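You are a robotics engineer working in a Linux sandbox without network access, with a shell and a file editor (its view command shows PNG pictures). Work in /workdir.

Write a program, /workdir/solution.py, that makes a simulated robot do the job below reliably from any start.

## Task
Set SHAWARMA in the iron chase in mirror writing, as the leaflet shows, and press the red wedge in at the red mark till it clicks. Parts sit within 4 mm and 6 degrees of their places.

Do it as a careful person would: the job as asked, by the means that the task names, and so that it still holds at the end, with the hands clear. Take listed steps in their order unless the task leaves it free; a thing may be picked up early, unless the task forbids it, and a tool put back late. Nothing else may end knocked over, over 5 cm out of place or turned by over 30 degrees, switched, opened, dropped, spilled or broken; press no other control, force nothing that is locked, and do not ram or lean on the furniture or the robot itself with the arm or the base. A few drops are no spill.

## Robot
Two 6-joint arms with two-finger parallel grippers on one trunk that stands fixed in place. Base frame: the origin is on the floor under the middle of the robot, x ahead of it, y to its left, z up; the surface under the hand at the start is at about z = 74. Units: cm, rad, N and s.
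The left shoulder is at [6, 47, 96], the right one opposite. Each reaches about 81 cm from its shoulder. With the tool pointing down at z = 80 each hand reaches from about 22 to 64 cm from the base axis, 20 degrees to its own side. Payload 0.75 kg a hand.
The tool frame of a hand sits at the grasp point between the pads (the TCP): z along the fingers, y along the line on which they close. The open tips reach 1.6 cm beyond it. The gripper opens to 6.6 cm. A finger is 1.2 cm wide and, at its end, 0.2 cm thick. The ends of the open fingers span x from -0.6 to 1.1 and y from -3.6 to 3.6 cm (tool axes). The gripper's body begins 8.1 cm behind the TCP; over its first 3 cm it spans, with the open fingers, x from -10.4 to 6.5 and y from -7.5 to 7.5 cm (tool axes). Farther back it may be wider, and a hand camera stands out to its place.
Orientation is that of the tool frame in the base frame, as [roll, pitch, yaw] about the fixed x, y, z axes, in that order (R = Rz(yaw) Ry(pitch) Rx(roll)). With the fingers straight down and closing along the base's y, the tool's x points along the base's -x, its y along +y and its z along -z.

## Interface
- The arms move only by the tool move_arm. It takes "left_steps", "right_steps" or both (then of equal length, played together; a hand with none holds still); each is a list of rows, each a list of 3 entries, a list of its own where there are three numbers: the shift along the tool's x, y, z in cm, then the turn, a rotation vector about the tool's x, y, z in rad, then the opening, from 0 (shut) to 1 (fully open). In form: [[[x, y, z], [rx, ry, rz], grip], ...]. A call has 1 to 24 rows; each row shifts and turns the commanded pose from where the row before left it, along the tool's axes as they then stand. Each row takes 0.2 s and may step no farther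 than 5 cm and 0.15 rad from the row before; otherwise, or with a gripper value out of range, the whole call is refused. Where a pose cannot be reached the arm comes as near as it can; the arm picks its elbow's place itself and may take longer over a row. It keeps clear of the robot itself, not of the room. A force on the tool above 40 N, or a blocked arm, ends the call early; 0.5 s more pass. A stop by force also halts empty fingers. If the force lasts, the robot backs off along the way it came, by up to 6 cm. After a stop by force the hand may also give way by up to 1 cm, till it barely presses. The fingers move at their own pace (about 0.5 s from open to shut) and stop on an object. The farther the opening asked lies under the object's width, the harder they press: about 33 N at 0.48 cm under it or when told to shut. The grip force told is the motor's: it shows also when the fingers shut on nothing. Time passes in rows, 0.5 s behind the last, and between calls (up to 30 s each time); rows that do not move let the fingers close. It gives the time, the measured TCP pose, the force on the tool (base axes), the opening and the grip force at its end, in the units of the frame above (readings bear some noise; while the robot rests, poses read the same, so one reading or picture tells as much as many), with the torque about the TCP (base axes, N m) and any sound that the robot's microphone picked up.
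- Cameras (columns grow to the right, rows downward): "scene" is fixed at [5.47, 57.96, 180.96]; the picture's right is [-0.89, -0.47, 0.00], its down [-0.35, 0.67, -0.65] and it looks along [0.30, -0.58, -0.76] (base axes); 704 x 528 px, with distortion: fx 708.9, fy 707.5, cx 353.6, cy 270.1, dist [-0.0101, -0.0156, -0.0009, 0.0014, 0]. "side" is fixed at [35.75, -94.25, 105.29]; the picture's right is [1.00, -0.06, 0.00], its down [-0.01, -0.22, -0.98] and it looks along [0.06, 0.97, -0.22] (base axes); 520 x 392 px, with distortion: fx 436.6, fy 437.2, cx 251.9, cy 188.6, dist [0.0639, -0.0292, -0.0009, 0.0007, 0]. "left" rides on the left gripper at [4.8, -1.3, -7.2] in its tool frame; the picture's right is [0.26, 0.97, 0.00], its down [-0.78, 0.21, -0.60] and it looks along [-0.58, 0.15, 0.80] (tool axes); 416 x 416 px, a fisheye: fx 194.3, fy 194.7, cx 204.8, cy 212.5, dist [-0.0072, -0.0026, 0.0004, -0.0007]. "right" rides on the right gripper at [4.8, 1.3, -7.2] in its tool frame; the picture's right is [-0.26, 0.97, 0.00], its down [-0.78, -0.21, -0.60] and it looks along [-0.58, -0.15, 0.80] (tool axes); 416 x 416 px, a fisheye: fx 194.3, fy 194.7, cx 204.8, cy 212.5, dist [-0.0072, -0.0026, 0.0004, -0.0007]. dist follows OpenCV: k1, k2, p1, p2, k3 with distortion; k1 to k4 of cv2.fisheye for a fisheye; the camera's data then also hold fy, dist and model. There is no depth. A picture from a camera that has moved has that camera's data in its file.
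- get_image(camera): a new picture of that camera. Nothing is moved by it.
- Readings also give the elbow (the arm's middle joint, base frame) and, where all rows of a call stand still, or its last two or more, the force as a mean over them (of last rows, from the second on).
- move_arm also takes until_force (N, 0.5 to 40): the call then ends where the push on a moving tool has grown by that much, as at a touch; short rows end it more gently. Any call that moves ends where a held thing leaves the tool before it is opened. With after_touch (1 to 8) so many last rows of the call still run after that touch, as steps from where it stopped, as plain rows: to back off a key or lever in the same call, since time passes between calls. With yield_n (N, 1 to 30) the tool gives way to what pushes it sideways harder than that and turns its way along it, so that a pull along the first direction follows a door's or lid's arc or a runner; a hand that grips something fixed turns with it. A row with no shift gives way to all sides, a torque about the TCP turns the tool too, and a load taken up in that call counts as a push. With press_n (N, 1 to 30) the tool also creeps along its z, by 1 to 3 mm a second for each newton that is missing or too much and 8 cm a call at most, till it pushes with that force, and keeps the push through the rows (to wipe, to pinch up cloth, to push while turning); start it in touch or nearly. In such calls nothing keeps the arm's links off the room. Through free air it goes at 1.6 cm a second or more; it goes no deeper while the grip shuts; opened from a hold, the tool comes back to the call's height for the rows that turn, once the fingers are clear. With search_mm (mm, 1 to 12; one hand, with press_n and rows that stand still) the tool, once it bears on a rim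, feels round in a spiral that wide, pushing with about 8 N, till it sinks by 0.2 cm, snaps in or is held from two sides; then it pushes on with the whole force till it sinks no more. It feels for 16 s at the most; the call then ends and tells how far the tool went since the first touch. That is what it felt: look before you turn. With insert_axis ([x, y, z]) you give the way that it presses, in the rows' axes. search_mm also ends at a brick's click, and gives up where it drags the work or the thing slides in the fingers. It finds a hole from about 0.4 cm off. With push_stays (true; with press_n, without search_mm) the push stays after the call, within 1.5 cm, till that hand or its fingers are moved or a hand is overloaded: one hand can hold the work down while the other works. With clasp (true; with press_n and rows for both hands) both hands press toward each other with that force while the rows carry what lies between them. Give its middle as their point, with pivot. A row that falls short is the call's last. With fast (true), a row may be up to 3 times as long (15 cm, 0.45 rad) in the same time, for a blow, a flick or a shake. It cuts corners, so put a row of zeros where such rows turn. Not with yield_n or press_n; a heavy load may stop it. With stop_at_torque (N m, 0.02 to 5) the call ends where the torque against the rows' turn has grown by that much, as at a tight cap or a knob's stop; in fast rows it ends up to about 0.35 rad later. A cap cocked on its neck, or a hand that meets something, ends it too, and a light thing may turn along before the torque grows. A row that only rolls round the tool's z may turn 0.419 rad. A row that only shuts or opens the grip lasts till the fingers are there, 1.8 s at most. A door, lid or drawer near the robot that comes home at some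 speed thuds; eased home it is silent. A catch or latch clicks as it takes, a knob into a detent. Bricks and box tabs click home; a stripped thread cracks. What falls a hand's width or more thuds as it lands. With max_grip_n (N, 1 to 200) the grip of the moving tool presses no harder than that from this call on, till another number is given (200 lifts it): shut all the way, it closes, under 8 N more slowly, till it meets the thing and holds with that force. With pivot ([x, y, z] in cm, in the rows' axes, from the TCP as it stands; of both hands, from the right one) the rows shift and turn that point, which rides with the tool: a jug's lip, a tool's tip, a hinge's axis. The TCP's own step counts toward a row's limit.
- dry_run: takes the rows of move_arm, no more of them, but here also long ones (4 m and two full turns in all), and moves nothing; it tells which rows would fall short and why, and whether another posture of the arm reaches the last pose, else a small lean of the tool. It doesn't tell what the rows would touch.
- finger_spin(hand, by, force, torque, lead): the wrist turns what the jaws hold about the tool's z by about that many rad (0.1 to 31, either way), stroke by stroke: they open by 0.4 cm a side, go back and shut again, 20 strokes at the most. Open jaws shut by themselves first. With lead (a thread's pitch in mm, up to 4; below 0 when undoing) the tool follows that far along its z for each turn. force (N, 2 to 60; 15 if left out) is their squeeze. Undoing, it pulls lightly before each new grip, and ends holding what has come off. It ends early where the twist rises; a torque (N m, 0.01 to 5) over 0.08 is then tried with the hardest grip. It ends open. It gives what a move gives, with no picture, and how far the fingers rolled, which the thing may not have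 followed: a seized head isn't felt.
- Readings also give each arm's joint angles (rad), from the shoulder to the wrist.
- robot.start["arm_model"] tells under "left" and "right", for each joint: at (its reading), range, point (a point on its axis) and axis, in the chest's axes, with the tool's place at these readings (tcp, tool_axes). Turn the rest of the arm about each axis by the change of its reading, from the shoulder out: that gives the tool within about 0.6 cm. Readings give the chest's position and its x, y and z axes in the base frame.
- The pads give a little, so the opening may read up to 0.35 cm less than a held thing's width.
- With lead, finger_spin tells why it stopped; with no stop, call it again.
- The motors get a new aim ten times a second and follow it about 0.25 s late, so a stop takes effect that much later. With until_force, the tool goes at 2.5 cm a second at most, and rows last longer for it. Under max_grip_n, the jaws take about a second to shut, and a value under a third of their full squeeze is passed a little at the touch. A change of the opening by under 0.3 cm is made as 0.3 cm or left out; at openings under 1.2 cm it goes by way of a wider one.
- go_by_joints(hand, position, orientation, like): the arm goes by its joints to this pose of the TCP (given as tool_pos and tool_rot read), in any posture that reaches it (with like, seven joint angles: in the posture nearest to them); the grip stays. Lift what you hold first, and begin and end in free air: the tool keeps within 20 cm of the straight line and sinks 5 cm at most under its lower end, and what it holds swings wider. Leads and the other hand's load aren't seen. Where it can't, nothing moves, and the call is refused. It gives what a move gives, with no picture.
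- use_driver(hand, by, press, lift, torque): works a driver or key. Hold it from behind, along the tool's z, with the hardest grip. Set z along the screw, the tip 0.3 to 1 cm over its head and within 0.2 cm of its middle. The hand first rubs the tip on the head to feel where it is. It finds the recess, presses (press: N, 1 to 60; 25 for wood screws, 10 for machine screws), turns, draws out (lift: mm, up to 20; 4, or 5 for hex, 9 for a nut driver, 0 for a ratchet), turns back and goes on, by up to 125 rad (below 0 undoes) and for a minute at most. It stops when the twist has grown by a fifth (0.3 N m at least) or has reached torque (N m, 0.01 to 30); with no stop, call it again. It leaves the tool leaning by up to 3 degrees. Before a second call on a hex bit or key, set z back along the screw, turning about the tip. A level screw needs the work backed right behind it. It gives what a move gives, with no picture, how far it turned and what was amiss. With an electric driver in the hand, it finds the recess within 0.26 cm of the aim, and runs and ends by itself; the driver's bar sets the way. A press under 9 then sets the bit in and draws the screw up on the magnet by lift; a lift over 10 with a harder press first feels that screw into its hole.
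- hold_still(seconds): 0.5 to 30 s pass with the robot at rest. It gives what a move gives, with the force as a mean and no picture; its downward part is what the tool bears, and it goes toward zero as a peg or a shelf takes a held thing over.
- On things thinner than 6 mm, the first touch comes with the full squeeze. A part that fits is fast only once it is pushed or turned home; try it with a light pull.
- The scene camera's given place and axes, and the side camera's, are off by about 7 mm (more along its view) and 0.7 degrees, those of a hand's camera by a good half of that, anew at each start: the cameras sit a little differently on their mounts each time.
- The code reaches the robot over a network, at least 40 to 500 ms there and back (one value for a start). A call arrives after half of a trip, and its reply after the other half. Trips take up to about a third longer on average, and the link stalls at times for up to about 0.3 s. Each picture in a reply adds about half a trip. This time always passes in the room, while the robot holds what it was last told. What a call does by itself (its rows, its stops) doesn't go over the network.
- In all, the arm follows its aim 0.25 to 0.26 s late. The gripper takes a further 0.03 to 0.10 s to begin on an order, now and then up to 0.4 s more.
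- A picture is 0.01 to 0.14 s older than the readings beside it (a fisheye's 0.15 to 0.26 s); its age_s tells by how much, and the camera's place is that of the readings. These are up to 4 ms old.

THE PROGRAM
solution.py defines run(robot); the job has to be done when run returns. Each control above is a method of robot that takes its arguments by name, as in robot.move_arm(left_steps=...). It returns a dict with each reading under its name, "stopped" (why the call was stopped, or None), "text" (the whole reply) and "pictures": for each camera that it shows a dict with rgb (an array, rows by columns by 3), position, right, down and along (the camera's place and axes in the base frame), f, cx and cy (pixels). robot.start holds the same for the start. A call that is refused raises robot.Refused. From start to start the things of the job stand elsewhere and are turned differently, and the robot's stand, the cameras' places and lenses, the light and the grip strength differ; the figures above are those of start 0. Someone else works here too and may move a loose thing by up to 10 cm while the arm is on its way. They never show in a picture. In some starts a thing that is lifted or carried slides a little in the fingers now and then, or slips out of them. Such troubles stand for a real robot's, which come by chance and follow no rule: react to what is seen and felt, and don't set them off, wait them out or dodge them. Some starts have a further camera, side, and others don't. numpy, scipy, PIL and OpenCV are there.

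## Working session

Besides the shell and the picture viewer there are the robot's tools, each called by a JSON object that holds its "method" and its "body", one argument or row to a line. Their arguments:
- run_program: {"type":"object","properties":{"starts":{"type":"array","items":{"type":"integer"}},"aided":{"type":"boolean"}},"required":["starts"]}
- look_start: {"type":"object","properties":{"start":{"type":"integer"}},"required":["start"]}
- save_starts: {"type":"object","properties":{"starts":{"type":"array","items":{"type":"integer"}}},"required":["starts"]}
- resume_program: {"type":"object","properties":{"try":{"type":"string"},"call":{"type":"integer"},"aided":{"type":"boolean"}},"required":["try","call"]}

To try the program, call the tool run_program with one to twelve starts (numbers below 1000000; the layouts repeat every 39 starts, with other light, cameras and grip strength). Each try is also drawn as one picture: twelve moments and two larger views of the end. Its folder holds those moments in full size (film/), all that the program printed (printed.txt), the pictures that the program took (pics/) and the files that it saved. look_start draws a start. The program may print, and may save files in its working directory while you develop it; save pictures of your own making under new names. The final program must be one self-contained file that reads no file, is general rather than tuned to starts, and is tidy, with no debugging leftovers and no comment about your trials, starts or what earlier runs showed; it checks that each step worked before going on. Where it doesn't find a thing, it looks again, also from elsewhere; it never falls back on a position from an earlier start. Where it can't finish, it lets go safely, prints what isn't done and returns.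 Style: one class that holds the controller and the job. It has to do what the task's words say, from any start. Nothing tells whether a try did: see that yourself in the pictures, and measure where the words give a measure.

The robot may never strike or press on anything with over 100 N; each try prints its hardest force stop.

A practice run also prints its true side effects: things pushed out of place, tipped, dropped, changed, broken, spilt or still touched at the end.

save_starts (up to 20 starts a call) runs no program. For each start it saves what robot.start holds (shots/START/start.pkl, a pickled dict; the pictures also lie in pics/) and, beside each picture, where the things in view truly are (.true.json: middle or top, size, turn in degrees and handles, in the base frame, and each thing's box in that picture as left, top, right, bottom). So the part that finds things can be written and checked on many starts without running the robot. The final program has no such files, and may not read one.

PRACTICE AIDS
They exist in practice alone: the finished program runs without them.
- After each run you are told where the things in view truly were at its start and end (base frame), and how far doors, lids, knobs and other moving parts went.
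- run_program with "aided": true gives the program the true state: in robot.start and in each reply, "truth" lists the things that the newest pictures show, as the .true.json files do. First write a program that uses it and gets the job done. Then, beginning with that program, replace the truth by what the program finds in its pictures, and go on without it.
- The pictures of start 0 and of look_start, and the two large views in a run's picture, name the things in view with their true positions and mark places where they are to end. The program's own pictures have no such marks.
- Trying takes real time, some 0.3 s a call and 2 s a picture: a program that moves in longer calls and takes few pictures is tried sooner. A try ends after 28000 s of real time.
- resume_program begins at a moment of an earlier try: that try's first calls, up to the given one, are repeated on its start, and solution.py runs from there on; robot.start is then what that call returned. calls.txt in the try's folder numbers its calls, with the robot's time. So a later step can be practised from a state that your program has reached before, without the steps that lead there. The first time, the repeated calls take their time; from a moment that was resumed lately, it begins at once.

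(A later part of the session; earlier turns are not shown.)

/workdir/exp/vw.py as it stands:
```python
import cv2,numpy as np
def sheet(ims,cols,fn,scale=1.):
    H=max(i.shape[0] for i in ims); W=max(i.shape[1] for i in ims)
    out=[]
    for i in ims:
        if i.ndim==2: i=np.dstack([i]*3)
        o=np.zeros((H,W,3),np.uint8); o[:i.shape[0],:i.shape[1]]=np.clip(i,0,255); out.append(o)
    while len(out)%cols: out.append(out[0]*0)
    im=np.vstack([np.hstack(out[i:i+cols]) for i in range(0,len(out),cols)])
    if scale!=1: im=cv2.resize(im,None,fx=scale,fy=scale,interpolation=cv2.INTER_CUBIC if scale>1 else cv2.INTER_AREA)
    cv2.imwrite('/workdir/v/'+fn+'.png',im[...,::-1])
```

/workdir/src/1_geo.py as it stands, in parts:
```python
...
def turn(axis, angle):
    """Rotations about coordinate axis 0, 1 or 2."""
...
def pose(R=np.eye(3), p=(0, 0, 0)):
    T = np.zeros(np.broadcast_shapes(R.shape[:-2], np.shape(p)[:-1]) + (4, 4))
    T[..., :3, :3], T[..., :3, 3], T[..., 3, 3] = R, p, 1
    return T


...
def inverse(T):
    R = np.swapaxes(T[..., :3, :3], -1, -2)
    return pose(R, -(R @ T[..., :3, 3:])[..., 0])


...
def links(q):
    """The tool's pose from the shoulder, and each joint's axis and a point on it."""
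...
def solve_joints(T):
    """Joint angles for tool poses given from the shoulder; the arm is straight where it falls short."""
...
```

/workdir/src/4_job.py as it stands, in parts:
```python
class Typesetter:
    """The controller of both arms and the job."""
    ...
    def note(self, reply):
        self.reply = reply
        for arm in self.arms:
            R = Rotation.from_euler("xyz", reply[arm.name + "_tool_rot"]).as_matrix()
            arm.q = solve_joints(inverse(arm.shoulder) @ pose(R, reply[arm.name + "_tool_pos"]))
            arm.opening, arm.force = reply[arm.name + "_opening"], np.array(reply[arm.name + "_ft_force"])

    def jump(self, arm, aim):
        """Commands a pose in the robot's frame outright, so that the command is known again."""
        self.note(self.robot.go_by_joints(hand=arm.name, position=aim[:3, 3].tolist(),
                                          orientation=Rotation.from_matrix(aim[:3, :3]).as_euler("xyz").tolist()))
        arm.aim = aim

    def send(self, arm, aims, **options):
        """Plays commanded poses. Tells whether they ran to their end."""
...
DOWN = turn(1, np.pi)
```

View /workdir/runs/007_start5/film.png

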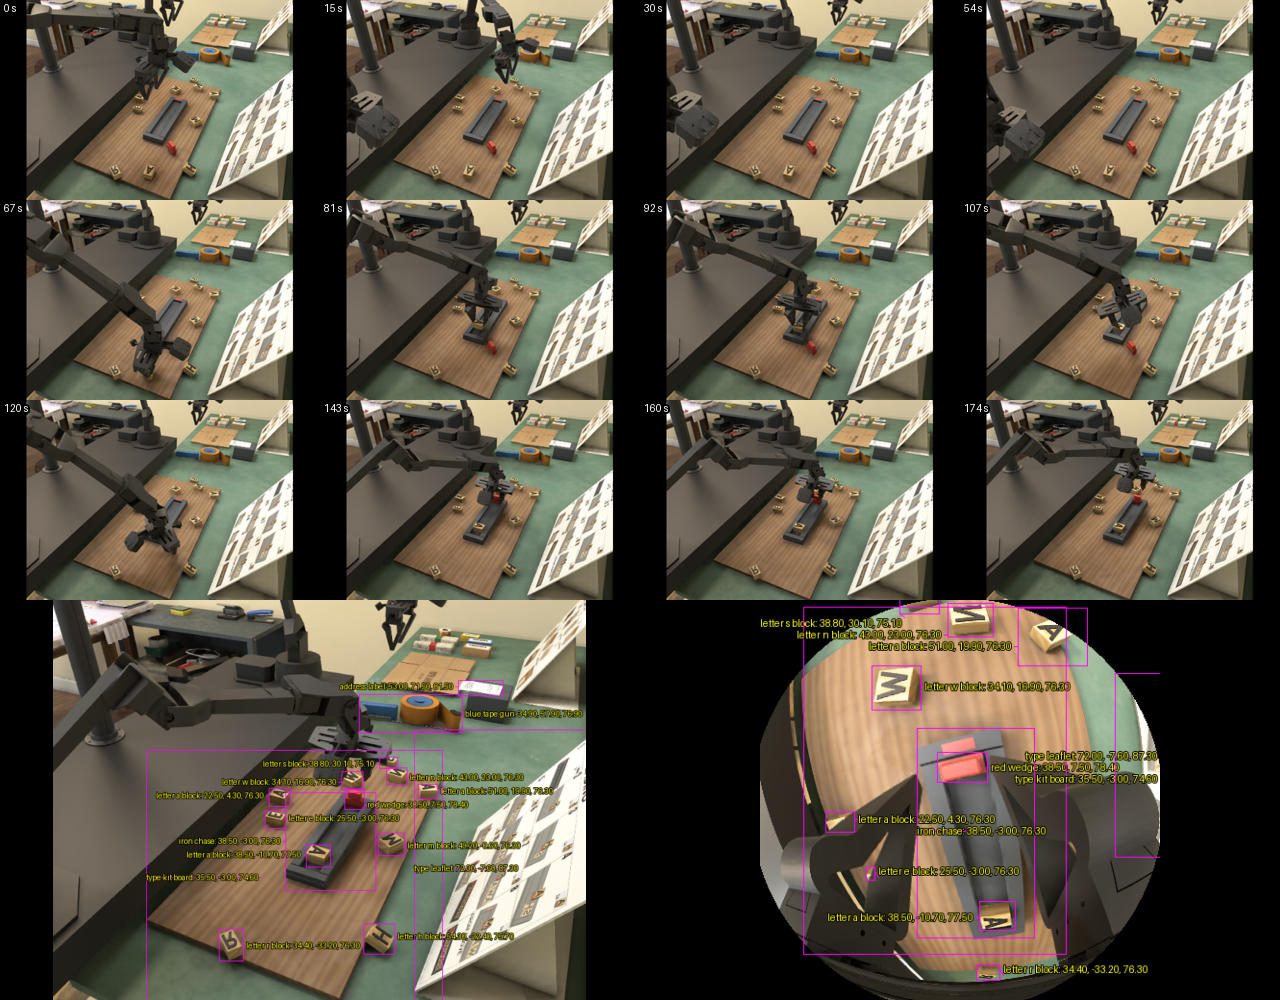

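```bash
cd /workdir; cat > t/e5.py <<'E'
np.set_printoptions(precision=1,suppress=True,linewidth=200)
def run(robot):
    s=Typesetter(robot); L,a=s.arms
    s.jump(L,pose(DOWN,[32,52,102])); s.jump(a,pose(turn(2,1.5)@DOWN,[44,-8,86])); s.send(a,[a.aim]*2)
    f=open('out.txt','w')
    for wig in (0,1):
      for j,d in ((0,.4),(1,.4),(2,.8),(4,1.)):
        q=solve_joints(inverse(a.shoulder)@a.aim); e=np.eye(6)[j]/1000
        q=q+e*45; s.send(a,[a.shoulder@links(q)[0]]*4); q0=a.q; out=[]
        for i in range(14):
            q=q+e*d; T=a.shoulder@links(q)[0]; s.send(a,[T@pose(turn(2,.03))]*wig+[T]*3); out.append((a.q-q0)*1000)
        for i in range(2):
            s.note(robot.hold_still(seconds=2)); out.append((a.q-q0)*1000)
        print(wig,j,d,file=f); print(np.array(out).T[[j]+[k for k in (1,2,4) if k!=j][:2]],file=f)
E
cat src/1_geo.py src/2_see.py src/3_arm.py src/4_job.py t/e5.py > solution.py
```

```text
(no output)
```

{"method": "run_program", "body": {
  "starts": [5],
  "aided": true
}}

```text
start 5: the program ran to its end; ended at 229 s after 139 calls; force stops 0; side effects: ty chase is still touched; picture: runs/008_start5/film.png
truly, at the start (base frame, cm): letter s block middle [38.8, 30.1, 75.1], turned 81.0 degrees; letter h block middle [54.2, -22.4, 75.7], turned 87.0 degrees; letter a block middle [43.7, -28.9, 76.3], turned -173.0 degrees; letter w block middle [34.1, 16.9, 76.3], turned 70.0 degrees; letter a block middle [51.0, 19.9, 76.3], turned -65.0 degrees; letter r block middle [34.4, -33.2, 76.3], turned -125.0 degrees; letter m block middle [49.2, -0.6, 76.3], turned 149.0 degrees; letter a block middle [22.5, 4.3, 76.3], turned 90.0 degrees; red wedge middle [46.3, -17.4, 77.1], turned -127.0 degrees;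 iron chase middle [38.5, -3.0, 76.3], turned -90.0 degrees; type kit board middle [35.5, -3.0, 74.6], turned -90.0 degrees; letter e block middle [25.5, -3.0, 76.3], turned -85.0 degrees; letter n block middle [43.0, 23.0, 76.3], turned -97.0 degrees; type leaflet middle [72.0, -7.6, 87.3], turned -92.0 degrees
truly, at the end (base frame, cm): letter s block middle [38.8, 30.1, 75.1], turned 81.0 degrees; letter h block middle [54.3, -22.4, 75.7], turned 87.0 degrees; letter a block middle [43.7, -28.9, 76.3], turned -173.0 degrees; letter w block middle [34.1, 16.9, 76.3], turned 70.0 degrees; letter a block middle [51.0, 19.9, 76.3], turned -65.0 degrees; letter r block middle [34.4, -33.2, 76.3], turned -125.0 degrees; letter m block middle [49.2, -0.6, 76.3], turned 149.0 degrees; letter a block middle [22.5, 4.3, 76.3], turned 90.0 degrees; red wedge middle [46.3, -17.4, 77.1], turned -127.0 degrees; iron chase middle [38.5, -3.1, 76.3], turned -90.0 degrees; type kit board middle [35.5, -3.0, 74.6], turned -90.0 degrees; letter e block middle [25.5, -3.0, 76.3], turned -85.0 degrees; blue tape gun middle [34.9, 57.9, 76.9], turned 10.0 degrees; letter n block middle [43.0, 23.0, 76.3], turned -97.0 degrees; address label middle [53.0, 71.5, 81.5], turned -90.0 degrees; type leaflet middle [72.0, -7.6, 87.3], turned -92.0 degrees
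```

```bash
cd /workdir; cat runs/008_start5/out.txt
```

```text
0 0 0.4
[[ 0.2  2.6  2.8  2.8  3.1  3.2  5.1  5.3  5.6  5.8  5.8  6.   6.2  6.9  7.6  7.9]
 [ 0.7  1.4  1.6  2.4  2.6  3.3  3.   3.2  3.4  4.3  4.1  4.1  4.2  5.8  5.2  5. ]
 [-1.  -1.2 -1.  -1.8 -1.7 -3.7 -1.1 -0.9 -0.9 -1.8 -1.9 -1.1 -1.  -3.3 -1.5 -0. ]]
0 1 0.4
[[ 1.5  4.1  4.5  5.3  8.7  9.1 10.  11.  11.3 12.1 12.5 11.9 12.1 14.3 14.1 14.3]
 [-1.1 -0.7 -0.5 -0.8 -0.  -1.3 -3.  -4.6 -5.2 -5.5 -6.  -4.2 -3.4 -6.6 -4.5 -2.9]
 [ 1.6  0.8  0.2 -0.2  3.5  4.3  5.1  5.7  6.   5.6  5.6  4.4  3.5  6.   4.   3. ]]
0 2 0.8
[[ 3.   4.4  5.4  6.9  5.9  5.3  4.3  6.1  7.3  9.1  8.8  8.   6.7  7.5 10.2 11. ]
 [-0.8 -0.6 -0.3 -1.1 -0.5 -0.2  0.9  1.1  1.1  0.7  1.4  2.1  3.7  4.1  3.1  3.7]
 [-2.2 -2.3 -2.9  1.4  1.9  2.2  3.6  2.9  2.5  1.   0.7  3.4  3.1  2.8  2.3  2.5]]
0 4 1.0
[[-0.5 -0.1 -0.9  1.1 -1.4 -0.5  0.6  0.1  1.9  0.4  0.3  1.6  0.6 -0.5  1.6  4.6]
 [-0.1  0.4 -0.   1.1  0.6  1.1  1.6  1.5  2.4  1.5  1.6  2.3  1.6  0.5  0.9  1. ]
 [ 0.6  0.4  1.5 -0.1  5.   4.9  6.   6.7  5.6  7.9  8.6  8.2  9.9 12.  12.3 11.3]]
1 0 0.4
[[ 0.6  0.3  1.5  1.7  2.5  3.1  3.1  3.7  4.   3.9  4.6  4.3  5.4  5.2  5.6  5.8]
 [ 0.2  0.3  0.8  1.6  1.5  2.1  0.1  2.2  0.7  2.1  2.9  0.9  1.1  2.6  1.8  1.2]
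 [-0.2 -2.5 -3.8 -5.3 -5.2 -5.9 -2.2 -2.7  0.  -1.6 -1.   1.7  0.4 -0.7  1.9  3.5]]
1 1 0.4
[[ 0.6  5.   6.1  6.3  7.4  8.3  8.2  9.5  8.6 10.1 12.3 12.5 12.3 12.2 13.7 13.9]
 [ 5.1 -1.2 -2.7 -5.9 -7.  -8.3 -6.5 -6.9 -4.1 -5.2 -7.4 -7.4 -7.  -6.5 -9.2 -9.6]
 [-3.   5.2  5.1  8.9  6.6  7.   5.2  5.2  3.3  5.7  5.   4.8  4.7  4.2  6.9  7.2]]
1 2 0.8
[[ 7.3  9.9  9.6  5.8  3.9  4.2  5.4  5.   8.5 11.2  9.1 11.2 11.4  9.9 14.  14.1]
 [-3.1 -4.1 -3.5 -1.4 -0.2 -0.2 -0.9 -0.6 -2.7 -4.2 -2.8 -4.2 -4.3 -3.4 -5.6 -5.6]
 [-2.   1.4  2.1  9.7 10.8  9.8  8.6  9.5  6.5  3.8  6.   3.8  4.3  6.4  4.4  4.9]]
1 4 1.0
[[ 7.2 13.5 13.2 15.2 15.3 15.  14.8 19.4 19.4 16.8 19.1 18.6 19.8 19.5 19.  18.7]
 [ 0.7  1.   1.3  2.1  2.2  1.9  1.7  2.1  2.9  1.4  2.2  1.7  1.8  1.3  0.8  0.5]
 [ 0.5  0.3  0.5 -0.8 -0.9 -0.4  0.1  0.5 -0.4  2.2  0.6  1.6  1.4  2.5  3.5  4. ]]
```

```bash
cd /workdir; tail -5 runs/007_start5/calls.txt | cut -c1-300; grep -il "click\|heard\|sound" -r runs/007_start5/*.txt; ls runs/007_start5/pics | grep png | tr '\n' ' '; cat > t/pv.py <<'E'
import sys,glob,cv2,numpy as np
exec(open('/workdir/exp/vw.py').read())
d=sys.argv[1]; F=sorted(f for f in glob.glob(f'/workdir/runs/{d}/pics/*.png') if '/000_' not in f)
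ims=[]
for i in eval(sys.argv[2]):
    im=cv2.imread(F[i])[...,::-1].copy()
    if len(sys.argv)>3: im=cv2.resize(im[90:290,108:308],None,fx=2,fy=2,interpolation=cv2.INTER_CUBIC)
    cv2.putText(im,f'{i%len(F)} '+F[i].split('/')[-1][:5],(2,14),0,.5,(255,255,255),1); ims.append(im)
sheet(ims,min(4,len(ims)),'s')
E
python t/pv.py 007_start5 "[12,14,16,18,-10,-6,-3,-1]" z
```

```text
97 168.1 s move_arm
98 169.7 s move_arm
99 171.8 s move_arm
100 172.1 s get_image
101 174.0 s move_arm
000_left.png 000_right.png 000_scene.png 000_side.png 006_left.png 008_left.png 011_left.png 013_left.png 016_left.png 021_right.png 024_right.png 026_right.png 029_right.png 031_right.png 037_right.png 039_right.png 043_right.png 045_right.png 049_right.png 056_right.png 060_right.png 063_right.png 065_right.png 069_right.png 076_right.png 078_right.png 082_right.png 084_right.png 088_right.png 095_right.png 099_right.png 101_right.png 103_right.png 107_right.png 123_right.png 
```

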